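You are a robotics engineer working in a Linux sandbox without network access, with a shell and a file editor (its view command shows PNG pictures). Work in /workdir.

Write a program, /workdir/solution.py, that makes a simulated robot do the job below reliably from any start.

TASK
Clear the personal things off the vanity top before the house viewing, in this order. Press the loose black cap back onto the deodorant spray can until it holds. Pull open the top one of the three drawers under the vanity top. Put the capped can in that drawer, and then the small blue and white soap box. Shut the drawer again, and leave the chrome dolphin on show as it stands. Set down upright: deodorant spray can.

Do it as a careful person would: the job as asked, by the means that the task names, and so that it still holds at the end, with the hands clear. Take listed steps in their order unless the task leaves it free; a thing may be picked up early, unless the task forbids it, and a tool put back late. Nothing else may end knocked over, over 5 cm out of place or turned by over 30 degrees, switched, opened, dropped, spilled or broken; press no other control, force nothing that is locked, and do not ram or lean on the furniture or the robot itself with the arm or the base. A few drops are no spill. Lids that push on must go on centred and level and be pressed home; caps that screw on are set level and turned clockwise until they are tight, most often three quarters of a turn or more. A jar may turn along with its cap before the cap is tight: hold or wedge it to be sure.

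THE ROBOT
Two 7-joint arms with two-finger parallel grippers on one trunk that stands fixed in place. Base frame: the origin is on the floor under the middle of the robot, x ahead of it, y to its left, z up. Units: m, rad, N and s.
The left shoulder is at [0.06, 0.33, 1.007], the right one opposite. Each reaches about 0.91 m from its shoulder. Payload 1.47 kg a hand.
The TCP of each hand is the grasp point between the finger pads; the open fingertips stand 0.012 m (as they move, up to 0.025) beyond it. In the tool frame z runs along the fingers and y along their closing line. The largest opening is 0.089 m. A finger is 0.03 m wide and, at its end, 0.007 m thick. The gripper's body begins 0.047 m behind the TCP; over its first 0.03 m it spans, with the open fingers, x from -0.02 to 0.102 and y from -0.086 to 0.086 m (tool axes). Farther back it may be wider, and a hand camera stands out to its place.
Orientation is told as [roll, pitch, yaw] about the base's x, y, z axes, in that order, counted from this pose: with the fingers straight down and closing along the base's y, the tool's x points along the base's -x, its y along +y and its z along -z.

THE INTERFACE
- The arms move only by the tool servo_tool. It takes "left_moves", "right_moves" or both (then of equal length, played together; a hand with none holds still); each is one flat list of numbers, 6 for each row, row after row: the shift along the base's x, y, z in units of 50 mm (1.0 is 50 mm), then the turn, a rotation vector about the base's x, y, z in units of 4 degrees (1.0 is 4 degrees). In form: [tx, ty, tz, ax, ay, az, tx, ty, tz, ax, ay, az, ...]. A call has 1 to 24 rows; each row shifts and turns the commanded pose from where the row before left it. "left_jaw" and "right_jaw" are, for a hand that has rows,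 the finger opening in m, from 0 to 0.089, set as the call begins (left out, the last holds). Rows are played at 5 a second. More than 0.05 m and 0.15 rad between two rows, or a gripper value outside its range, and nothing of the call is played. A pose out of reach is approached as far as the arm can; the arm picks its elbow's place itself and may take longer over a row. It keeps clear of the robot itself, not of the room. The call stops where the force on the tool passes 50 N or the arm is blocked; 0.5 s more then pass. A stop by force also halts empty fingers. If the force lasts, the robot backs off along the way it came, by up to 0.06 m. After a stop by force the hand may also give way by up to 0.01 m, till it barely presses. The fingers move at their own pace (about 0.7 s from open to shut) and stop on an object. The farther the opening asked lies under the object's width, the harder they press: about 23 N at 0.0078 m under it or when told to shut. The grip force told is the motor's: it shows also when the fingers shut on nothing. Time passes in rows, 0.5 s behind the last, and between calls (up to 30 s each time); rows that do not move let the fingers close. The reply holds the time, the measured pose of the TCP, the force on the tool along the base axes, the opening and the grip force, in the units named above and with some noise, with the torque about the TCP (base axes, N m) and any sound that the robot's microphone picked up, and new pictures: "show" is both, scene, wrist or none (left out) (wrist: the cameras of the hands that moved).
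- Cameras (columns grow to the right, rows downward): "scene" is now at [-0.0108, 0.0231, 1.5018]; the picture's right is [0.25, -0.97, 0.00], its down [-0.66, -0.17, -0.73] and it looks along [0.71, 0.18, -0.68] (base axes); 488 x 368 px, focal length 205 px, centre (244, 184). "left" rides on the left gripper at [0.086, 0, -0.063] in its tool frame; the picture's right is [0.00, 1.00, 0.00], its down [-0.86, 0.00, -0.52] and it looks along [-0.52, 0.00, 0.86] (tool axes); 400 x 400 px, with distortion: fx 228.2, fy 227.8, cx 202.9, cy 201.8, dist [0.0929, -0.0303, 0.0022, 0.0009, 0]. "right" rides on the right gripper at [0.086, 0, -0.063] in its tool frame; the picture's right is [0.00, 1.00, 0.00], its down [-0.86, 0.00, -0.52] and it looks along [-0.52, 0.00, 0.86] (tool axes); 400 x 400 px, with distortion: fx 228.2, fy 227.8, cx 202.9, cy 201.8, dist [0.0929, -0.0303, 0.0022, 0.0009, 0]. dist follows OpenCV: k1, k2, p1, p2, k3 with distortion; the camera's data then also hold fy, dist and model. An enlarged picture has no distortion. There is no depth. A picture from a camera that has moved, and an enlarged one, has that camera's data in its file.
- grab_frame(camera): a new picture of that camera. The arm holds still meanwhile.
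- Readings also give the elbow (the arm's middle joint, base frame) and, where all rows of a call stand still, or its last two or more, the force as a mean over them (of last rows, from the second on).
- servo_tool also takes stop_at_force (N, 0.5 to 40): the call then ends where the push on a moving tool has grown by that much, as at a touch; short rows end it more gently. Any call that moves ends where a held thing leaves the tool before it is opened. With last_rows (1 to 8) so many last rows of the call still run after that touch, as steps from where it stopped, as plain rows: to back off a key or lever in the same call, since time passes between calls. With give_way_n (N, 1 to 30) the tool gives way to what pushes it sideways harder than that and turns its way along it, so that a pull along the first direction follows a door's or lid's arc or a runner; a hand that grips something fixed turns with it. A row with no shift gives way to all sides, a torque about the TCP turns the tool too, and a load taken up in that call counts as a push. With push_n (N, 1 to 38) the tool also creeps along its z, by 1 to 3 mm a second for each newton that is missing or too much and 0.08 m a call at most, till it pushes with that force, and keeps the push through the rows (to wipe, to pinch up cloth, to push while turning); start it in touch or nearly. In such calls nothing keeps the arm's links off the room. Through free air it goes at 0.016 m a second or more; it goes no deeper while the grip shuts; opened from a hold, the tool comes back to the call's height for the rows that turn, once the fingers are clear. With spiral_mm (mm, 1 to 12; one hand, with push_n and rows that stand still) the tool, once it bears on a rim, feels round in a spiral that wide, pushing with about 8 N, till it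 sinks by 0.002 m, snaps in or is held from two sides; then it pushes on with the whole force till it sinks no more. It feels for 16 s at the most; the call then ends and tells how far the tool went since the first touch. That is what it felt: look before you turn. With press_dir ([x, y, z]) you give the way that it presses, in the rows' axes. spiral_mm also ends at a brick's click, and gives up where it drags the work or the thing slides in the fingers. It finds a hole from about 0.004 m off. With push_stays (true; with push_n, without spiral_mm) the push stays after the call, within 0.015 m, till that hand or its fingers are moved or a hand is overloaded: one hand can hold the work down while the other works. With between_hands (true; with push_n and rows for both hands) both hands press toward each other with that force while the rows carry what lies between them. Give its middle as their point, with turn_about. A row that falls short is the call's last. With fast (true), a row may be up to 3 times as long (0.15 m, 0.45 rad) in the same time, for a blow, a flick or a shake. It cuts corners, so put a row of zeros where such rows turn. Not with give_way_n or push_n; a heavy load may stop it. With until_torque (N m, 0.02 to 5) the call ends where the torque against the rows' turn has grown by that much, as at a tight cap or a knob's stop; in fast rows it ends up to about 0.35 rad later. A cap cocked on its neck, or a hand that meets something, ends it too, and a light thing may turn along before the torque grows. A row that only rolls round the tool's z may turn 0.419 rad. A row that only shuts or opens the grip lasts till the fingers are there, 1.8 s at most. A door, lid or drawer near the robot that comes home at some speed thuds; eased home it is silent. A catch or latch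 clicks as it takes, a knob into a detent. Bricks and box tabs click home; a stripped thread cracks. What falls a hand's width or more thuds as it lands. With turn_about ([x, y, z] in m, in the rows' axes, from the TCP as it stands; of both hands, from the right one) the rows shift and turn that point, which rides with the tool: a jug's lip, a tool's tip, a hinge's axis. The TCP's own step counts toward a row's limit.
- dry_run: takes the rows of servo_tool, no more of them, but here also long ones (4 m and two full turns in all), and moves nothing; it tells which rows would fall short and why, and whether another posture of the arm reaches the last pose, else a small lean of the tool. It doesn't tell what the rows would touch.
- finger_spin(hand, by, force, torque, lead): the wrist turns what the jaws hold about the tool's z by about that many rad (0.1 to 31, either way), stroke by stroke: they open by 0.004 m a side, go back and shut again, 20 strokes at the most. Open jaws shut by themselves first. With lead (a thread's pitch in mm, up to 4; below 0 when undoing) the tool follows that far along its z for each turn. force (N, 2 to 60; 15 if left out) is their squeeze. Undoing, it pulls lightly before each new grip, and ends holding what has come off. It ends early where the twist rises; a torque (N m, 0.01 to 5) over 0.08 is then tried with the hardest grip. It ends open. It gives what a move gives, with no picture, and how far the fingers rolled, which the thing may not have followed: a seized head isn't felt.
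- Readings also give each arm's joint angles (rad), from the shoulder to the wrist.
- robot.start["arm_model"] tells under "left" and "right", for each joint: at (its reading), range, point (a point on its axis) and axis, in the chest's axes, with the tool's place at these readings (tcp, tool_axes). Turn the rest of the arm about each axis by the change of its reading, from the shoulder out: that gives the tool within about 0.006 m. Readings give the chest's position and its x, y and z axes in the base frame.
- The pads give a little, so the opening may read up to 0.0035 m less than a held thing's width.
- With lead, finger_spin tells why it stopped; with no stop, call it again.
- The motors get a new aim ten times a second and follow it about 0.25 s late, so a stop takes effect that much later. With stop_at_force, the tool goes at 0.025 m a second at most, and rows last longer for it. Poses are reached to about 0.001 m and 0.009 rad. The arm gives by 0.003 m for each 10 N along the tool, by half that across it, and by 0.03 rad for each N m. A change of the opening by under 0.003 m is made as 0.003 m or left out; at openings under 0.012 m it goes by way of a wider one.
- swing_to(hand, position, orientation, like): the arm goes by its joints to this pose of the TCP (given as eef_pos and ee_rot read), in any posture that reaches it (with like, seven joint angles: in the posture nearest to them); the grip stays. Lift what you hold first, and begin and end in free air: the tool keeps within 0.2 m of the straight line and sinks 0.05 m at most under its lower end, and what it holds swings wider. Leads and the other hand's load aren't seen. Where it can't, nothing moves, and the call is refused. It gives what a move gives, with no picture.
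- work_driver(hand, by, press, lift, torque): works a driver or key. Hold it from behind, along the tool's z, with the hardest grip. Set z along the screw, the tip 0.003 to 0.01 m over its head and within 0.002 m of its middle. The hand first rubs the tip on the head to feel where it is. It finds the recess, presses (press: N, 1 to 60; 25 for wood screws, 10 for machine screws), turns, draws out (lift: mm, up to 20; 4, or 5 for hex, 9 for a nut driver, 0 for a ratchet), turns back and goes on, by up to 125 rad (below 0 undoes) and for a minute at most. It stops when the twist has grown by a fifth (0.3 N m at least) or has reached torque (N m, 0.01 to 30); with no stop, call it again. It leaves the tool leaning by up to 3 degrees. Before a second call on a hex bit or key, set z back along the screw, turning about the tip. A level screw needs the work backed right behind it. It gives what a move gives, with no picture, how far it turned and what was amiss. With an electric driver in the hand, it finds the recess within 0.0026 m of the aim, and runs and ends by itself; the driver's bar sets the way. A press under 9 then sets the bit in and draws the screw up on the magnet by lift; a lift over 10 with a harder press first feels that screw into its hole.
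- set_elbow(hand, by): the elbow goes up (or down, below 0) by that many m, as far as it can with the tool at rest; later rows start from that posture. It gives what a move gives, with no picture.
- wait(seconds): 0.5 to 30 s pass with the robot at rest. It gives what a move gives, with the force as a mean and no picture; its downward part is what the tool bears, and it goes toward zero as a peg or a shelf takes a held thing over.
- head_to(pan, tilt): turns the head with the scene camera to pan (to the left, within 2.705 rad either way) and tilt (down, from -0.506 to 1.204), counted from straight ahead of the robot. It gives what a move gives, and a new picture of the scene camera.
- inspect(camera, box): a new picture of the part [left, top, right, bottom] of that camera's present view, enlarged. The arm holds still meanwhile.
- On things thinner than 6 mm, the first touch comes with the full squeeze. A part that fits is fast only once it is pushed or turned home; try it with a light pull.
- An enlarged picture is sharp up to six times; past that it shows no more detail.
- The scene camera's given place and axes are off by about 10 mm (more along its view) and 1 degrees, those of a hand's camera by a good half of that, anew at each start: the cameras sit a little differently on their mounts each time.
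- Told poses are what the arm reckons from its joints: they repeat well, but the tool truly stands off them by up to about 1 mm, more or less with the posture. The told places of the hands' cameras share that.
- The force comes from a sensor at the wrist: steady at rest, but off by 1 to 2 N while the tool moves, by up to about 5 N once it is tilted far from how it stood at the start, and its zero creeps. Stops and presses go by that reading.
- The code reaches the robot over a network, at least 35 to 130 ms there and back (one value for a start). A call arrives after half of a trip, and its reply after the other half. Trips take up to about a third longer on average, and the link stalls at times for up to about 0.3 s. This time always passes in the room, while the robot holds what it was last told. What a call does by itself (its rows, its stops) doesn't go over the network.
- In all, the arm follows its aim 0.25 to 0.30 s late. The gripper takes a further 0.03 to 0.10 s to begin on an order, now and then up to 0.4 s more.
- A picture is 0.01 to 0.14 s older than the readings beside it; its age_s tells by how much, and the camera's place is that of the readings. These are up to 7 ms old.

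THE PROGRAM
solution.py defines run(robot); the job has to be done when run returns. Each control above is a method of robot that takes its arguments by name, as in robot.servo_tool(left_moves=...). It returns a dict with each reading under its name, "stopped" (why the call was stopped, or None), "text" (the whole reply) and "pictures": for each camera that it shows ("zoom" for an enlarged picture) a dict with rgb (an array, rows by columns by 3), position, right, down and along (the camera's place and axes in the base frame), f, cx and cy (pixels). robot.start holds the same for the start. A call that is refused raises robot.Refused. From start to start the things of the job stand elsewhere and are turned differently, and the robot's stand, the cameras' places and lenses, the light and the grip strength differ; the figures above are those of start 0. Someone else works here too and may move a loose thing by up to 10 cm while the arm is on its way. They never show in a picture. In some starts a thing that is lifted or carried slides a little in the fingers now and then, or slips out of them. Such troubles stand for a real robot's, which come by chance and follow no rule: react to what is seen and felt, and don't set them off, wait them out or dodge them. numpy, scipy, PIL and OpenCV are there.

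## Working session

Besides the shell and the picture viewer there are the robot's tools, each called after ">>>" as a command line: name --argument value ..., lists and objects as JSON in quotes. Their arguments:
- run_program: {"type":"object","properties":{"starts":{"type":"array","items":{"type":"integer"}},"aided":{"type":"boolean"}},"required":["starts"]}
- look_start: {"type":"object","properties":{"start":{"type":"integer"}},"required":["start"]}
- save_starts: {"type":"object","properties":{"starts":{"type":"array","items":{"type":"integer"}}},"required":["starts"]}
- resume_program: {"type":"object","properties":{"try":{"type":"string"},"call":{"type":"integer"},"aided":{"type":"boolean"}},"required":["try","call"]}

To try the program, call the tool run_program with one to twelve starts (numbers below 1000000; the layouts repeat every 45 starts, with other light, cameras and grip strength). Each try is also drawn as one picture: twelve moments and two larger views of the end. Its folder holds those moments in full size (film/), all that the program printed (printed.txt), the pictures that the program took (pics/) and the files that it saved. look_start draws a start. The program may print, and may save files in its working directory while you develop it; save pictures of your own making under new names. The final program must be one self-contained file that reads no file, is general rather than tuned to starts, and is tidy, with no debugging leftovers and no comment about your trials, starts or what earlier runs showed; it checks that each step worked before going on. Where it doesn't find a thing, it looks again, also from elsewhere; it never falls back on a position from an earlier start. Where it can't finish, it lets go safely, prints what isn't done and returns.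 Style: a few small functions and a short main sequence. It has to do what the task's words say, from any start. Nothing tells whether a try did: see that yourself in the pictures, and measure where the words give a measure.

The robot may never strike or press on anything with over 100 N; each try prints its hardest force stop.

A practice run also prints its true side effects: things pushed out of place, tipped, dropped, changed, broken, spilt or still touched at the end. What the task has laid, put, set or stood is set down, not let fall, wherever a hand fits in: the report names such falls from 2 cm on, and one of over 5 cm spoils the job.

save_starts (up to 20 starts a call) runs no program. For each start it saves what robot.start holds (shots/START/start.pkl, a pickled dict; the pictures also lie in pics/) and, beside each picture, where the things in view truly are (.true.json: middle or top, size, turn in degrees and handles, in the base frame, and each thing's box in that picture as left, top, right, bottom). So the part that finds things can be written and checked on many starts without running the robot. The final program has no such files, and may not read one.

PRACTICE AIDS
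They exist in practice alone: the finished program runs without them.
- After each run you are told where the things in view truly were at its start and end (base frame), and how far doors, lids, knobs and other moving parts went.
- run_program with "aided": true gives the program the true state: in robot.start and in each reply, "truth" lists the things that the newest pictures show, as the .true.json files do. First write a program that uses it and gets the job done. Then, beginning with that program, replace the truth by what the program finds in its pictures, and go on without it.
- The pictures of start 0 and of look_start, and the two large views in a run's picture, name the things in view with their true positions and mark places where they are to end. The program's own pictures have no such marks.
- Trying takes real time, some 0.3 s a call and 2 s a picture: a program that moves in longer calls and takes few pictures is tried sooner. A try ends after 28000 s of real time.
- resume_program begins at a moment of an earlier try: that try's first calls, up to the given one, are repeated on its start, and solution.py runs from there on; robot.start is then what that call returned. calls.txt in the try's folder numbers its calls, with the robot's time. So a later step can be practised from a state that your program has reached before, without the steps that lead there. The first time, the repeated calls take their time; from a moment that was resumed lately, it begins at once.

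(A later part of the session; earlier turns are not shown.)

>>> run_program --starts '[5,21]' --aided true

```text
start 5: the program ran to its end; ended at 722 s after 266 calls; force stops 0; side effects: deodorant tipped; deodorant was dropped, not set down; deodorant can was let fall 34 cm into its place; picture: runs/033_start5/film.png
truly, at the start (base frame, m): deodorant can middle [0.631, -0.075, 0.927], turned -88.0 degrees; vanity top drawer middle [0.693, 0.01, 0.638], slid to 0.0 (shut 0.0, open 0.293); soap box middle [0.644, 0.142, 0.867], turned 110.0 degrees
truly, at the end (base frame, m): deodorant can middle [0.551, 0.155, 0.62], turned 100.0 degrees; vanity top drawer middle [0.418, 0.01, 0.638], slid to 0.2751 (shut 0.0, open 0.293); vanity top drawer top [0.478, 0.01, 0.596], turned -90.0 degrees; soap box middle [0.644, 0.142, 0.867], turned 110.0 degrees
truly, parts that move: vanity top drawer slides from 0 (shut) to 293 (open) mm: 0 at the start, 0 to 275.1 on the way, 275.1 at the end; vanity middle drawer slides from 0 (shut) to 293 (open) mm: 0 at the start, 0 to 0 on the way, 0 at the end; side basin cold tap turns from 0 (shut) to 90 (open) degrees: 0 at the start, 0 to 0 on the way, 0 at the end; side basin right door turns from 0 (shut) to 100 (open) degrees: 0 at the start, 0 to 0 on the way, 0 at the end

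drop 0 u 0.70 327 #30 can [0.294 0.146 0.62 ] tilt 90 head 10 
 trouble 358.1 #31 the fingers did not meet the capped can
 trouble 418.1 #35 the fingers did not meet the capped can
 trouble 478.3 #39 the fingers did not meet the capped can
 trouble 522.4 #42 the fingers did not meet the capped can
 trouble 566.8 #45 the fingers did not meet the capped can
 trouble 611.2 #48 the fingers did not meet the capped can
 trouble 656.2 #51 the fingers did not meet the capped can
 trouble 716.3 #55 the fingers did not meet the capped can
 trouble 722.4 #55 the fingers did not meet the capped can
NOT DONE the fingers did not meet the capped can
 t 722.4 pics 56 real 538

start 21: the program did not end by itself; ended at 1641 s after 678 calls; force stops 0; side effects: deodorant tipped; deodorant/cap was dropped, not set down; deodorant was dropped, not set down; picture: runs/033_start21/film.png
truly, at the start (base frame, m): deodorant can middle [0.629, 0.043, 0.927], turned -69.0 degrees; vanity top drawer middle [0.743, 0.06, 0.638], slid to 0.0 (shut 0.0, open 0.293); soap box middle [0.799, 0.044, 0.867], turned -60.0 degrees
truly, at the end (base frame, m): deodorant can middle [0.669, 0.07, 0.874], turned 29.0 degrees; vanity top drawer middle [0.466, 0.06, 0.638], slid to 0.277 (shut 0.0, open 0.293); vanity top drawer top [0.526, 0.06, 0.596], turned -90.0 degrees; soap box middle [0.799, 0.044, 0.867], turned -60.0 degrees
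truly, parts that move: vanity top drawer slides from 0 (shut) to 293 (open) mm: 0 at the start, 0 to 277 on the way, 277 at the end; side basin cold tap turns from 0 (shut) to 90 (open) degrees: 0 at the start, 0 to 0 on the way, 0 at the end; vanity middle drawer slides from 0 (shut) to 293 (open) mm: 0 at the start, 0 to 0 on the way, 0 at the end; side basin right door turns from 0 (shut) to 100 (open) degrees: 0 at the start, 0 to 0 on the way, 0 at the end

drop 0 u 1.10 309 #30 can [0.092 0.134 0.672] tilt 38 head 124 
   bring top   bring in DONE can [ 0.118 -0.106  0.673] tilt 0 head 0    bring top
drop 1 u 1.29 640 #58 can [0.16  0.086 0.673] tilt 0 head 0 [ 0.203 -0.042]/-2
 DONE can [0.16  0.086 0.673] tilt 0 head 0 [ 0.203 -0.042]/-2   bring top
drop 2 u 0.44 804 #72 can [0.199 0.13  0.672] tilt 37 head 103 
 trouble 849.9 #74 stopped in row 5 (right hand): the force on the tool changed by as much as was asked; the commanded 
   bring in DONE can [ 0.12  -0.105  0.673] tilt 0 head 0    bring top
drop 3 u 1.13 1118 #95 can [0.247 0.005 0.62 ] tilt 90 head -20 [ 0.203 -0.042]/-2 [ 0.291 -0.126]/-6
   bear_on [-0.03  0.04] 1211 #99 can [0.219 0.038 0.62 ] tilt 90 head -23 [ 0.202 -0.042]/-2 [ 0.291 -0.126]/-6
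   bring top   bring in DONE can [ 0.119 -0.106  0.673] tilt 0 head 0    bring top STOP 1512.1 stopped in row 5 (left hand): the held thing left the tool; the commanded pose is now the measured one
 trouble 1512.1 #124 the capped can slipped out of the fingers

real trouble 1547 #127 can [0.369 0.013 0.874] tilt 90 head -61 [ 0.202 -0.042]/-2
 trouble 1546.6 #127 no way to reach it was found
```

```bash
cd /workdir && ls && wc -l src/*.py && cat build.sh
```

```text
__pycache__
aided_main.py
build.sh
cal0.py
cal1.py
dev.py
devtail.py
dol.npy
dolcan.json
dolphins.json
dolposes.pkl
drop_tail.py
e1.py
e2.py
e3.py
ed.py
ev1.py
ev2.py
ev3.py
ev4.py
ev5.py
ev6.py
ev7.py
ev8.py
ev9.py
exp_tail.py
final.py
fing.py
geo.py
lib0.py
ml.py
mm.py
mont.py
p0.txt
p1.txt
pics
resume_tail.py
runs
shots
solution.py
src
src_old1
src_old2
src_old3
src_old4
src_old5
start0
stub_eyes.py
summ.py
t1.py
t10.py
t11.py
t12.py
t13.py
t14.py
t15.py
t16.py
t17.py
t18.py
t2.py
t3.py
t4.py
t5.py
t6.py
t7.py
t8.py
t9.py
tcap.py
tjob.py
tlean.py
tly.py
tplan.py
truthroom.py
tsoap.py
v
van.pkl
x1.py
x2.py
x3.py
x4.py
  133 src/a_base.py
   88 src/b_arm.py
  147 src/c_room.py
  437 src/d_plan.py
   55 src/e_body.py
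  131 src/f_eyes.py
  233 src/f_find.py
  164 src/f_see.py
  337 src/g_job.py
 1725 total
#!/bin/sh
# build.sh [dev]: concatenate the parts into solution.py
cd /workdir
python - "$1" <<'P'
import sys
parts='a_base b_arm c_room d_plan e_body f_see f_find f_eyes g_job'.split()
s='\n\n\n'.join(open(f'src/{p}.py').read().strip('\n') for p in parts)+'\n'
open('final.py','w').write(s)
open('solution.py','w').write(s+(open('devtail.py').read() if sys.argv[1] else ''))
P
```

```bash
cd /workdir && cat src/a_base.py src/b_arm.py
```

```text
"""Cap the deodorant can, then put it and the soap box away in the vanity's top drawer.

Poses are 4 x 4 matrices in the base frame. The vanity's frame has its origin on the floor
under the top knob, x into the vanity and y to the left along it.
"""
from collections import namedtuple
from contextlib import suppress
from copy import copy
from itertools import product

import cv2
import numpy as np
from scipy.ndimage import map_coordinates, minimum_filter
from scipy.optimize import least_squares
from scipy.spatial.transform import Rotation

HANDS = ("left", "right")
OPEN = 0.089

# Sizes of the furniture and of the things (m).
TOP_Z, FLOOR_Z, KNOB_Z = 0.85, 0.596, (0.68, 0.47, 0.26)
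RADIUS, CAP_H, CAN_H, CAP_SEAT = 0.024, 0.043, 0.154, 0.123
SOAP = np.array([0.092, 0.062, 0.034])
DOLPHIN = np.array([0.139, 0.064, 0.136])


class Failed(Exception):
    """A step cannot be done this way. The weight tells how much that speaks against trying again."""
    weight = 1


class Slipped(Failed):
    """A held thing has left the fingers."""
    weight = 0


class Lost(Failed):
    """A thing was not found from any side."""
    weight = 3


# ---------------------------------------------------------------- geometry

def shift(x=0.0, y=0.0, z=0.0):
    pose = np.eye(4)
    pose[:3, 3] = x, y, z
    return pose


def turn(x=0.0, y=0.0, z=0.0):
    pose = np.eye(4)
    pose[:3, :3] = cv2.Rodrigues(np.array([x, y, z], float))[0]
    return pose


def apply(pose, points):
    """The point(s) in the frame of the pose(s)."""
    origin = pose[:3, 3] if pose.ndim == 2 else pose[:, None, :3, 3]
    return np.asarray(points) @ np.swapaxes(pose[..., :3, :3], -1, -2) + origin


def unit(v):
    return v / np.maximum(np.linalg.norm(v, axis=-1, keepdims=True), 1e-12)


def heading(v):
    return np.arctan2(v[1], v[0])


def gap(a, b):
    return np.linalg.norm(a[:3, 3] - b[:3, 3])


def difference(a, b):
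    """Shift and rotation vector that lead from pose(s) a to pose(s) b."""
    rotation = b[..., :3, :3] @ np.swapaxes(a[..., :3, :3], -1, -2)
    return b[..., :3, 3] - a[..., :3, 3], Rotation.from_matrix(rotation).as_rotvec()


def blend(first, last, part):
    """The poses that lie this part of the way from the first ones to the last ones."""
    offset, rotation = difference(first, last)
    poses = first.copy()
    poses[:, :3, :3] = Rotation.from_rotvec(part * rotation).as_matrix() @ first[:, :3, :3]
    poses[:, :3, 3] += part * offset
    return poses


def grid(*axes):
    return np.stack(np.meshgrid(*axes, indexing="ij"), -1).reshape(-1, len(axes))


def around(point, span, step):
    steps = np.arange(-span, span + 1e-6, step)
    return point + grid(steps, steps, [0])


def spins(angles):
    poses = np.tile(np.eye(4), (len(angles), 1, 1))
    poses[:, :3, :3] = Rotation.from_rotvec(np.outer(angles, (0, 0, 1))).as_matrix()
    return poses


def spread_over(places, poses):
    """Each of the poses, shifted to each of the places."""
    poses = np.tile(poses, (len(places), 1, 1, 1))
    poses[..., :3, 3] += places[:, None]
    return poses.reshape(-1, 4, 4)


DOWN = turn(y=np.pi)
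FINE_TURNS = spins(np.arange(48) * np.pi / 24)
TURNS = FINE_TURNS[::2]


def aim(point, azimuth, tilt, roll=0.0):
    """Tool pose whose fingers lean from straight down toward azimuth; camera ahead at roll 0."""
    return shift(*point) @ turn(z=azimuth) @ turn(y=-tilt) @ turn(z=np.pi + roll) @ DOWN


def shifted(poses, offsets):
    poses = poses.copy()
    poses[..., :3, 3] += offsets
    return poses


def at_height(poses, z):
    """The pose(s), raised to z where they are lower."""
    poses = poses.copy()
    poses[..., 2, 3] = np.maximum(poses[..., 2, 3], z)
    return poses


# ---------------------------------------------------------------- arm model

def hand_spheres(jaw):
    """Spheres [x, y, z, radius] in the tool frame that fill the hand at this opening."""
    y, reach = jaw / 2, 0.013 * np.sqrt(max(0.0, 1 - (jaw / OPEN) ** 2))
    side = [(0.008, y + 0.004, reach, 0.007), (-0.008, y + 0.004, reach, 0.007),
            (0.006, y + 0.005, reach - 0.018, 0.009), (-0.006, y + 0.005, reach - 0.018, 0.009),
            (0, y + 0.012, reach - 0.036, 0.012), (0, y + 0.028, reach - 0.052, 0.014),
            (0, y / 2 + 0.034, -0.072, 0.014), (0, 0.024, -0.074, 0.027), (0, 0.02, -0.1, 0.034)]
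    middle = [(0, 0, -0.074, 0.027), (0, 0, -0.13, 0.04), (0, 0, -0.165, 0.041),
              (0, 0, -0.205, 0.045), (0, 0, -0.245, 0.05),
              (0.088, 0, -0.076, 0.022), (0.058, 0, -0.105, 0.012), (-0.043, 0, -0.108, 0.025)]
    return np.array(side + [(a, -b, c, r) for a, b, c, r in side] + middle)


class Arm:
    """Kinematics of one arm, for many postures at once."""

    def __init__(self, start, hand):
        model, chest = start["arm_model"][hand], np.array(start["chest axes"]).T
        self.rest, self.limits = np.array(model["at"]), np.array(model["range"])
        self.points = np.array(model["point"]) @ chest.T + start["chest position"]
        self.axes = unit(np.array(model["axis"]) @ chest.T)
        self.tool = shift(*(chest @ model["tcp"] + start["chest position"]))
        self.tool[:3, :3] = Rotation.from_matrix(chest @ np.array(model["tool_axes"]).T).as_matrix()
        self.twists = np.zeros((7, 4, 4))
        self.twists[:, :3, :3] = np.cross(np.eye(3), self.axes[:, None])
        self.twists[:, :3, 3] = np.cross(self.points, self.axes)
        self.shoulder, self.sign = self.points[0], np.sign(self.axes[0, 2])
        _, _, upper, elbow, wrist, _, _ = self.points
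        along = self.axes[4] * np.sign(self.axes[4] @ (wrist - elbow))
        side = -self.axes[5]
        self.spheres = [(1, (upper + self.shoulder) / 2, 0.08), (2, upper, 0.06), (3, elbow, 0.095),
                        (3, wrist - 0.32 * along, 0.065), (3, wrist - 0.24 * along, 0.055),
                        (4, wrist - 0.17 * along, 0.052), (4, wrist - 0.15 * along + 0.05 * side, 0.05),
                        (4, wrist - 0.11 * along + 0.08 * side, 0.042),
                        (4, wrist - 0.06 * along + 0.085 * side, 0.04),
                        (4, wrist + 0.075 * side, 0.05), (5, wrist, 0.058)]

    def links(self, q):
        """How each link has moved from rest, and the tool's pose."""
        moves, total = [], np.eye(4)
        for twist, angle in zip(self.twists, (q - self.rest).T[:, :, None, None]):
            total = total @ (np.eye(4) + np.sin(angle) * twist + (1 - np.cos(angle)) * (twist @ twist))
            moves.append(total)
        return np.stack(moves, 1), total @ self.tool

    def solve(self, q, goal, rounds):
        """Least joint motion toward the goal poses, as the servo does it. Returns q and its miss."""
        for left in range(rounds, -1, -1):
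            moves, tool = self.links(q)
            offset, rotation = difference(tool, goal)
            error = np.hstack([offset, 0.3 * rotation])
            if left:
                axes = np.einsum("nkij,kj->nki", moves[..., :3, :3], self.axes)
                points = np.einsum("nkij,kj->nki", moves[..., :3, :3], self.points) + moves[..., :3, 3]
                jac = np.concatenate([np.cross(axes, tool[:, None, :3, 3] - points), 0.3 * axes], 2)
                square = jac.transpose(0, 2, 1) @ jac + 1e-4 * np.eye(6)
                step = (jac @ np.linalg.solve(square, error[..., None]))[..., 0]
                q = q + step * np.minimum(1, 0.4 / (np.abs(step).max(1, keepdims=True) + 1e-9))
        return q, np.linalg.norm(error, axis=1)

    def posture(self, goal, swivel=0.0):
        """Elbow-up postures for the goal poses."""
        wrist = goal[:, :3, 3] - 0.25 * goal[:, :3, 2] - self.shoulder
        q = np.tile([0, 0.3, 0, 1.7, 0, 0.8, 0], (len(goal), 1))
        q[:, 0] = self.sign * np.arctan2(wrist[:, 1], wrist[:, 0]) - 0.7 * swivel
        q[:, 2] = swivel
        moves, tool = self.links(q)
        roll = (difference(tool, goal)[1] * (moves[:, 6, :3, :3] @ self.axes[6])).sum(1)
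        q[:, 6] += roll
        q, miss = self.solve(q, goal, 18)
        q[:, ::2] = (q[:, ::2] + np.pi) % (2 * np.pi) - np.pi
        return q, miss

    def body(self, q, jaw, load=None):
        """Centres and radii of the spheres that fill the arm, the hand and its load."""
        moves, tool = self.links(q)
        local = np.broadcast_to(hand_spheres(jaw), (len(q),) + hand_spheres(jaw).shape)
        if load is not None:
            local = np.concatenate([local, load], 1)
        arm = np.stack([moves[:, k, :3, :3] @ p + moves[:, k, :3, 3] for k, p, _ in self.spheres], 1)
        hand = local[..., :3] @ tool[:, :3, :3].transpose(0, 2, 1) + tool[:, None, :3, 3]
        hand[:, len(hand_spheres(jaw)):, 2] += 0.008  # a load may rest on something
        radii = np.concatenate([[r for _, _, r in self.spheres], local[0, :, 3]])
        return np.concatenate([arm, hand], 1), radii
```

```bash
cd /workdir && cat src/c_room.py src/e_body.py; sed -n 1,220p src/d_plan.py
```

```text
# ---------------------------------------------------------------- what is in the way

FURNITURE = [  # x, y and z ranges in the vanity's frame
    ((0.0, 0.6), (-1.2, 1.2), (0.78, TOP_Z)),       # top
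    ((0.015, 0.6), (0.19, 1.2), (0.0, 0.78)),       # cabinet left of, right of and under the drawer
    ((0.015, 0.6), (-1.2, -0.19), (0.0, 0.78)),
    ((0.0, 0.6), (-0.19, 0.19), (0.0, 0.56)),
    ((0.425, 0.6), (-1.2, 1.2), (TOP_Z, 2.0)),      # mirror wall
    ((-1.0, 0.0), (-1.2, -0.54), (0.0, 0.87)),      # side wing, its taps and its wall
    ((-0.5, 0.0), (-1.2, -0.85), (TOP_Z, 1.04)),
    ((-1.5, 0.6), (-1.2, -1.0), (TOP_Z, 2.0)),
    ((0.04, 0.45), (0.28, 0.83), (TOP_Z, 0.87)),    # basin and its taps
    ((0.27, 0.45), (0.42, 0.68), (TOP_Z, 1.02)),
    ((0.2, 0.45), (-1.0, -0.75), (TOP_Z, 1.3)),     # vase and its flowers
    ((0.05, 0.45), (-1.0, -0.6), (1.3, 2.0)),
    ((-0.45, 0.6), (0.93, 1.4), (0.0, 1.1)),        # chest at the left end
]
DRAWER = [  # the same for the shut drawer: floor, sides, front wall and front panel
    ((0.03, 0.39), (-0.19, 0.19), (0.565, FLOOR_Z)),
    ((0.03, 0.39), (0.177, 0.195), (0.565, 0.705)),
    ((0.03, 0.39), (-0.195, -0.177), (0.565, 0.705)),
    ((0.028, 0.055), (-0.215, 0.215), (0.565, 0.705)),
    ((0.021, 0.041), (-0.215, 0.215), (0.715, 0.78)),
]
PLATE = ((-0.2, 0.162), (-0.462, 0.462), (0.68, 0.74))
TRUNK = [PLATE, ((-0.13, -0.05), (-0.04, 0.04), (0.74, 1.5)), ((-0.15, 0.06), (-0.1, 0.1), (1.42, 1.6))]
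SIZES = {"cap": (2 * RADIUS, 2 * RADIUS, CAP_H), "can": (2 * RADIUS, 2 * RADIUS, CAN_H),
         "capped can": (2 * RADIUS, 2 * RADIUS, CAP_SEAT + CAP_H), "soap box": SOAP, "dolphin": DOLPHIN}
ROUND = ("cap", "can", "capped can")

Solid = namedtuple("Solid", "pose half rounding")  # a box whose edges along its z are rounded


def solid(frame, ranges, rounding=0.0):
    low, high = np.array(ranges, float).T
    return Solid(frame @ shift(*(low + high) / 2), (high - low) / 2 - (rounding, rounding, 0), rounding)


def thing_solid(name, pose, margin=0.0):
    """A thing's pose has its origin in the middle of its foot."""
    x, y, z = SIZES[name]
    rounding = {"soap box": 0.004, "dolphin": 0.02}.get(name, RADIUS) + margin
    x, y = x / 2 + margin, y / 2 + margin
    return solid(pose, ((-x, x), (-y, y), (-margin, z + margin)), rounding)


def distance(points, body):
    out = np.maximum(np.abs((points - body.pose[:3, 3]) @ body.pose[:3, :3]) - body.half, 0)
    flat = np.maximum(np.hypot(out[..., 0], out[..., 1]) - body.rounding, 0)
    return np.hypot(flat, out[..., 2])


def upright(pose):
    return pose[2, 2] > 0.97


def lying(pose):
    """Whether a thing lies on its side or leans."""
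    return bool(abs(pose[2, 2]) < 0.97)


def rolling(name, pose):
    return name in ROUND and lying(pose)


def middle(name, pose):
    return pose[..., :3, 3] + pose[..., :3, 2] * SIZES[name][2] / 2


def height(name, pose):
    x, y, z = np.abs(pose[2, :3]) * SIZES[name]
    return z + (np.hypot(x, y) if name in ROUND else x + y)


def summit(name, pose):
    return middle(name, pose) + (0, 0, height(name, pose) / 2)


def foot(name, pose):
    return middle(name, pose) - (0, 0, height(name, pose) / 2)


def resting(name, pose):
    """A thing that is turned as in the pose and rests on the level at the origin."""
    return shift(*-foot(name, pose)) @ pose


def in_drawer(pose):
    return bool(pose[2, 3] < TOP_Z - 0.05)


class Room:
    """What is known so far: the vanity's pose, how far the drawer is out, and the loose things."""

    def __init__(self):
        self.vanity, self.out = None, 0.0
        self.things, self.brushes = {}, []

    def drawer(self):
        return self.vanity @ shift(-self.out)

    def knob(self):
        return self.drawer() @ shift(z=KNOB_Z[0])

    def ahead(self):
        return heading(self.vanity[:3, 0])

    def place(self, name):
        """Where a thing's middle is in the vanity's frame."""
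        return apply(np.linalg.inv(self.vanity), middle(name, self.things[name]))

    def note(self, name, pose):
        """Remember where a thing is, and forget the others that it rules out."""
        for other in ("can", "cap") if name == "capped can" else ("capped can",) if name == "can" else ():
            self.things.pop(other, None)
        self.things[name] = pose

    def pulled(self, first, last):
        """How far a move from one pose to another has drawn the drawer out."""
        return (first - last)[:3, 3] @ self.vanity[:3, 0]

    def slide_to(self, out):
        """Move the drawer, and with it the things inside."""
        along = shift(*(self.out - out) * self.vanity[:3, 0])
        self.things = {name: along @ pose if in_drawer(pose) else pose for name, pose in self.things.items()}
        self.out = out

    def walls(self):
        return [solid(self.drawer(), ranges) for ranges in DRAWER[1:]]

    def loose(self, skip=()):
        return [brush._replace(pose=self.drawer() @ brush.pose) for brush in self.brushes] + [
            thing_solid(name, pose, 0.01 if name == "dolphin" else 0.003)
            for name, pose in self.things.items() if name not in skip]

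    def solids(self, skip=()):
        drawer = [] if "drawer" in skip else [solid(self.drawer(), ranges) for ranges in DRAWER]
        return [solid(self.vanity, ranges) for ranges in FURNITURE] + drawer + self.loose(skip)

    def travel(self):
        """How far the drawer can come out before its front nears the robot's own plate."""
        front = apply(self.vanity, [(0.021, y, 0.71) for y in np.linspace(-0.215, 0.215, 44)])
        plate = solid(np.eye(4), PLATE)
        return next((out for out in np.arange(0.275, 0.1, -0.005)
                     if distance(front - out * self.vanity[:3, 0], plate).min() > 0.008), 0.1)


# ---------------------------------------------------------------- moving

class Body:
    """The robot's controls, in terms of poses."""

    def __init__(self, robot):
        self.robot, self.state, self.heard = robot, dict(robot.start), ""
        self.arms = {hand: Arm(robot.start, hand) for hand in HANDS}

    def call(self, control, **arguments):
        reply = getattr(self.robot, control)(**arguments)
        self.state.update(reply)
        self.heard += reply.get("heard", "")
        return reply

    def pose(self, hand):
        pose = shift(*self.state[hand + "_eef_pos"])
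        pose[:3, :3] = Rotation.from_euler("xyz", self.state[hand + "_ee_rot"]).as_matrix()
        return pose @ DOWN

    def joints(self, hand):
        return np.array(self.state[hand + "_joint angles"])

    def width(self, hand):
        return self.state[hand + "_grip_width"]

    def play(self, hand, rows, **options):
        """Play rows of [shift, rotation vector]; returns why they were stopped, or None."""
        rows = np.asarray(rows) / np.repeat([0.05, np.radians(4)], 3)
        for first in range(0, len(rows), 24):
            options[hand + "_moves"] = rows[first:first + 24].ravel().tolist()
            if self.call("servo_tool", **options)["stopped"]:
                break
        return self.state["stopped"]

    def move(self, hand, goal, step=0.04, **options):
        """Go straight to the goal pose and settle there."""
        offset, rotation = difference(self.pose(hand), goal)
        count = int(1 + max(np.linalg.norm(offset) / step, np.linalg.norm(rotation) / (3 * step)))
        return self.play(hand, [np.r_[offset, rotation] / count] * count + [np.zeros(6)], **options)

    def grip(self, hand, jaw):
        self.play(hand, np.zeros((3, 6)), **{hand + "_jaw": jaw})
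        return self.width(hand)

    def swing(self, hand, q):
        """Go to a posture by the joints, in steps short enough for the tool to stay near a line."""
        arm, first = self.arms[hand], self.joints(hand)
        steps = int(1 + np.abs(q - first)[:6].max() / 1.1)
        for like in np.linspace(first, q, steps + 1)[1:]:
            pose = arm.links(like[None])[1][0] @ DOWN
            self.call("swing_to", hand=hand, position=pose[:3, 3].tolist(), like=like.tolist(),
                      orientation=Rotation.from_matrix(pose[:3, :3]).as_euler("xyz").tolist())


# ---------------------------------------------------------------- planning

FREE_Z = 1.12                                    # the tool swings freely above this height
HOVER = 0.052                                    # a load feels its way down from this far over its place
LOOK_BACK = 0.13                                 # first look at a thing from this far behind its grip
TILTS = np.array([-0.9, -0.6, -0.3, 0.0, 0.25, 0.5, 0.7, 0.9, 1.1, 1.3])
JAW = {"cap": 0.064, "can": 0.062, "capped can": 0.062, "soap box": 0.078}  # just clear of the thing
FOLDED = [-0.2, 0.0, 1.75, 0.0, 1.52]            # joints 2 to 6 with the hand close above the shoulder
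FINGERTIP = shift(0.015, 0, -0.025)              # from the lower corner of the shut fingers to the TCP

Plan = namedtuple("Plan", "cost hand posture poses")


def cheapest(plans):
    return min((plan for plan in plans if plan and np.isfinite(plan.cost)), key=lambda plan: plan.cost,
               default=None)


class Planner:
    """Tries out straight tool paths on the arm model; an infinite cost means it can't be done."""

    def __init__(self, arms, room):
        self.arms, self.room = arms, room
        self.snags = {hand: [] for hand in HANDS}  # postures in which an arm met something unforeseen
        self.drags = []                            # from where things have been drawn, and which way

    def crowding(self, hand, centres, radii, skip, own=0):
        """Grows as spheres come within 3 cm of anything. The first `own` ones may touch the trunk."""
        trunk = [solid(np.eye(4), ranges) for ranges in TRUNK]
        for name, arm in self.arms.items():
            top = 1.08 if name == hand else 1.4
            trunk.append(solid(shift(*arm.shoulder[:2]), ((-0.1, 0.1), (-0.1, 0.1), (0.8, top)), 0.1))
        room = [(distance(centres, body) - radii).min(1) for body in self.room.solids(skip)]
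        room = np.array(room + [(distance(centres[:, own:], body) - radii[own:]).min(1) for body in trunk])
        return np.where(room.min(0) < 0.002, np.inf, (np.maximum(1 - room / 0.03, 0) ** 2).sum(0))

    def strain(self, hand, q, jaw, load=None, skip=()):
        """Cost of postures: things close by, joints near their ends, a stretched elbow and known snags."""
        arm = self.arms[hand]
        low = np.maximum(arm.limits[:, 0], (-9, -1.3, -9, 0.55, -9, -1.2, -9))
        high = np.minimum(arm.limits[:, 1], (9, 1.75, 9, 2.8, 9, 2.3, 9))
        spare = np.minimum(q - low, high - q)
        cost = (np.maximum(1 - spare / 0.4, 0) ** 2).sum(1) + 0.03 * (q[:, 4] ** 2 + q[:, 5] ** 2 / 4)
        cost += sum(4 * np.maximum(1 - np.abs(q - snag).max(1) / 0.4, 0) for snag in self.snags[hand])
        cost[spare.min(1) < 0.05] = np.inf
        return cost + self.crowding(hand, *arm.body(q, jaw, load), skip, own=4)

    def stand(self, hand, poses, jaw, load=None, skip=()):
        """The best posture for each tool pose, and its cost."""
        arm, local = self.arms[hand], hand_spheres(jaw)
        centres = apply(poses, local[:, :3])
        near = np.flatnonzero(np.linalg.norm(self.wrists(hand, poses), axis=1) < 0.72)
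        near = near[np.isfinite(self.crowding(hand, centres[near], local[:, 3], skip))] if len(near) else near
        best, costs = np.zeros((len(poses), 7)), np.full(len(poses), np.inf)
        for swivel in (0.0, 0.7, -0.7) if len(near) else ():
            q, miss = arm.posture(poses[near], swivel)
            cost = self.strain(hand, q, jaw, None if load is None else load[near], skip) + 0.2 * abs(swivel)
            better = (miss < 0.001) & (cost < costs[near])
            best[near[better]], costs[near[better]] = q[better], cost[better]
        return best, costs

    def trace(self, hand, q, costs, way, jaw, load=None, skip=()):
        """Follow straight lines through the way's poses. Returns the last postures and worst costs."""
        arm, q, costs = self.arms[hand], q.copy(), costs.copy()
        for goal in way:
            live = np.flatnonzero(np.isfinite(costs))
            if not len(live):
                break
            first = arm.links(q[live])[1]
            offset, rotation = difference(first, goal[live])
            steps = int(1 + max(np.linalg.norm(offset, axis=1).max() / 0.02,
                                np.linalg.norm(rotation, axis=1).max() / 0.12))
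            for part in np.arange(1, steps + 1) / steps:
                moved, miss = arm.solve(q[live], blend(first, goal[live], part), 2)
                cost = self.strain(hand, moved, jaw, None if load is None else load[live], skip)
                cost[(miss > 0.002) | (np.abs(moved - q[live]).max(1) > 0.3)] = np.inf
                q[live], costs[live] = moved, np.maximum(costs[live], cost)
                live, first = live[np.isfinite(cost)], first[np.isfinite(cost)]
                if not len(live):
                    break
        return q, costs

    def approach(self, hand, poses, back, jaw, skip=()):
        """Postures at the poses and high above `back`, and the cost of coming down from there."""
        q, costs = self.stand(hand, poses, jaw, skip=skip)
        high, costs = self.trace(hand, q, costs, [back], jaw, skip=skip)
        high, costs = self.trace(hand, high, costs, [self.overhead(hand, back)], OPEN if skip else jaw)
        return q, high, costs

    def overhead(self, hand, poses):
        """The poses, raised to where the arm swings freely and drawn in as far as its reach requires."""
        poses = at_height(poses, FREE_Z)
        x, y, z = self.wrists(hand, poses).T
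        excess = np.maximum(1 - np.sqrt(np.maximum(0.64 ** 2 - z ** 2, 0.1)) / np.hypot(x, y), 0)
        poses[:, :2, 3] -= np.transpose([x * excess, y * excess])
        return poses

    def wrists(self, hand, poses):
        """Where the wrist is, from the shoulder, at these tool poses."""
        return poses[:, :3, 3] - 0.247 * poses[:, :3, 2] - self.arms[hand].shoulder

    def route(self, hand, first, last):
        """Postures to swing through: the direct way where it is clear, else round with the arm folded."""
        arm = self.arms[hand]
        crowding = self.crowding(hand, *arm.body(np.linspace(first, last, 40), OPEN), (), own=4)
        if crowding.max() <= crowding[[0, -1]].max() + 0.05:
            return [last]
        return [np.r_[first[0], FOLDED, first[6]], np.r_[last[0], FOLDED, last[6]], last]

    def view(self, point, back, azimuth, tilt, hands=HANDS):
        """A pose that points the hand at a place from this far back, about from the given direction."""
        swerves = np.array([(a, t) for a in np.arange(-1.2, 1.3, 0.2) for t in np.arange(-0.2, 0.5, 0.1)])
        poses = np.array([aim(point, azimuth + a, tilt + t) @ shift(z=-back) for a, t in swerves])
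        plans = []
        for hand in hands:
            _, high, costs = self.approach(hand, poses, poses, OPEN)
            costs += swerves ** 2 @ (2, 8)
            k = np.argmin(costs)
            plans.append(Plan(costs[k], hand, high[k], dict(back=poses[k])))
        return cheapest(plans)

    def carry(self, name, goals, goal_costs, onto=None):
        """The cheapest way for one hand to take a thing and set it down at one of the goal poses."""
        holds, kinds, picks = grips(name, self.room.things[name])
        loads = np.array([load_spheres(name, hold) for hold in holds])
        return cheapest(self.carry_with(hand, name, holds, loads, kinds, picks, goals, goal_costs, onto)
                        for hand in HANDS)

    def carry_with(self, hand, name, holds, loads, kinds, picks, goals, goal_costs, onto):
        jaw, skip = JAW[name], (name, onto)
        backs = picks @ shift(z=-LOOK_BACK)
        q_pick, q_high, pick_costs = self.approach(hand, picks, backs, jaw, (name,))
        pick_costs += 0.6 * (lean(picks) - 0.4) ** 2
        usable = np.unique(kinds[np.isfinite(pick_costs)])
        if not len(usable):
            return None
        place_kinds = np.repeat(usable, len(goals))
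        places = (goals[None] @ holds[usable, None]).reshape(-1, 4, 4)
        q_place, place_costs = self.stand(hand, places, jaw, loads[place_kinds], skip)
        leaves = places if in_drawer(goals[0]) else places @ shift(z=-0.07)
        _, place_costs = self.trace(hand, q_place, place_costs, [leaves, at_height(leaves, 1.0)], jaw, skip=skip)
        place_costs += np.tile(goal_costs, len(usable))
        if onto:
            place_costs += np.where(lean(places) < -0.35, np.inf, brink(self.room, stand_off(places)))
        i, j = np.nonzero((kinds[:, None] == place_kinds) & np.isfinite(pick_costs[:, None] + place_costs))
        costs = pick_costs[i] + place_costs[j] + 0.1 * np.abs(q_pick[i] - q_place[j]).sum(1)
        order = np.argsort(costs)[:600]
        for chunk in np.array_split(order, len(order) // 100 + 1) if len(order) else ():
            a, b = i[chunk], j[chunk]
            up, load = shift(z=0.035) @ picks[a], loads[kinds[a]]
            for level, way, over in self.ways(name, up, places[b], goals[b % len(goals)], onto):
                q, cost = self.trace(hand, q_pick[a], np.zeros(len(a)), [up], jaw, skip=(name,))
                q, cost = self.trace(hand, q, cost, way + [over], jaw, load, (name,))
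                q, cost = self.trace(hand, q, cost, [places[b]], jaw, load, skip)
                q, cost = self.trace(hand, q, cost, [leaves[b], at_height(leaves[b], FREE_Z)], jaw, skip=skip)
                k = np.argmin(cost + costs[chunk])
                if np.isfinite(cost[k]):
                    poses = dict(back=backs[a[k]], pick=picks[a[k]], way=np.array(way)[:, k], over=over[k],
                                 place=places[b[k]], leave=leaves[b[k]], goal=goals[b[k] % len(goals)])
                    return Plan(cost[k] + costs[chunk[k]] + 2 * (level - TOP_Z), hand, q_high[a[k]], poses)
        return None

    def ways(self, name, ups, places, goals, onto):
        """Ways from the lifted tools to above their places, best first.

        A load keeps low, clear of the overhang and off the bare floor, and goes down where the drawer is emptiest.
        """
        room, source, stowing = self.room, in_drawer(self.room.things[name]), in_drawer(goals[0])
        (x, y, _), entry = room.place(name), emptiest(room, name)
        inside, gate = np.clip(y, -0.11, 0.11), apply(np.linalg.inv(room.vanity), entry)[1]
        if source:
            steps = [((part * (0.029 - room.out / 2 - x), part * (inside - y)), False) for part in (1, 0.3)]
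        elif stowing:
            steps = [((min(0.08 - x, 0), side - y), side == gate) for side in (gate, inside)]
        elif onto:
            toward = room.place(onto)[:2] - (x, y)
            toward = np.maximum(toward * max(1 - 0.15 / np.linalg.norm(toward), 0), (0, -1))
            steps = [(toward, False), ((0, 0), False)]
        else:
            steps = [((0, 0), False)]
        levels = [FLOOR_Z - TOP_Z + 0.05] * (source and stowing) + ([0.18] if onto else [0.035, 0.08, 0.2])
        for level, (step, by_entry) in product(TOP_Z + np.array(levels), steps):
            over = shift(z=max(level - foot(name, goals[0])[2], 0.035)) @ places
            aside, high = shift(*room.vanity[:3, :2] @ step), at_height(ups, over[:, 2, 3])
            way = [aside @ ups if source or onto else high, aside @ high, stand_off(over) if onto else over]
            if by_entry:
                inward, over = (entry - middle(name, goals)) * (1, 1, 0), shift(z=HOVER) @ places
                way[-1:] = shifted(way[-1], inward), shifted(over, inward)
            yield level, way, over

    def awkwardness(self, name, poses):
        """Roughly what it costs to take a thing from above at each of the poses, which share one stance."""
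        _, _, picks = grips(name, poses[0])
        picks = picks[(picks[:, 2, 2] < -0.7) & ((lean(picks) > -0.15) | (name in ROUND))]
        holds = np.linalg.inv(poses[0]) @ picks[::len(picks) // 90 + 1]
        picks = (poses[None] @ holds[:, None]).reshape(-1, 4, 4)
        costs = [self.stand(hand, picks, JAW[name], skip=(name,))[1].reshape(-1, len(poses)) for hand in HANDS]
        return np.minimum(np.min(costs, (0, 1)), 4)

    def set_aside(self, name, stance):
        """The cheapest way to carry a thing to a place on the top from which it is easily taken again."""
        things, pose = self.room.things, self.room.things[name]
        goals, costs = handy_spots(self.room, name, stance, self.arms)
        plan = self.carry(name, goals, costs if name in ROUND else costs + self.awkwardness(name, goals))
        for _ in range(8 if plan and rolling(name, stance) else 0):
            things[name] = goal = plan.poses["goal"]
            righting = self.set_aside(name, np.eye(4))
            things[name] = pose
            if righting:
                break
            offsets, rotations = difference(goals, goal)
            costs = costs + 5 * (np.linalg.norm(offsets, axis=1) / 0.12 + np.linalg.norm(rotations, axis=1) < 1)
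            plan = self.carry(name, goals, costs)
        return plan

    def strokes(self, name):
        """Offsets by which to draw a thing that does not roll to a handier place, and their costs."""
        pose = self.room.things[name]
        goals, costs = handy_spots(self.room, name, resting(name, pose), self.arms)
        offsets = middle(name, goals[::6]) - middle(name, pose)
```

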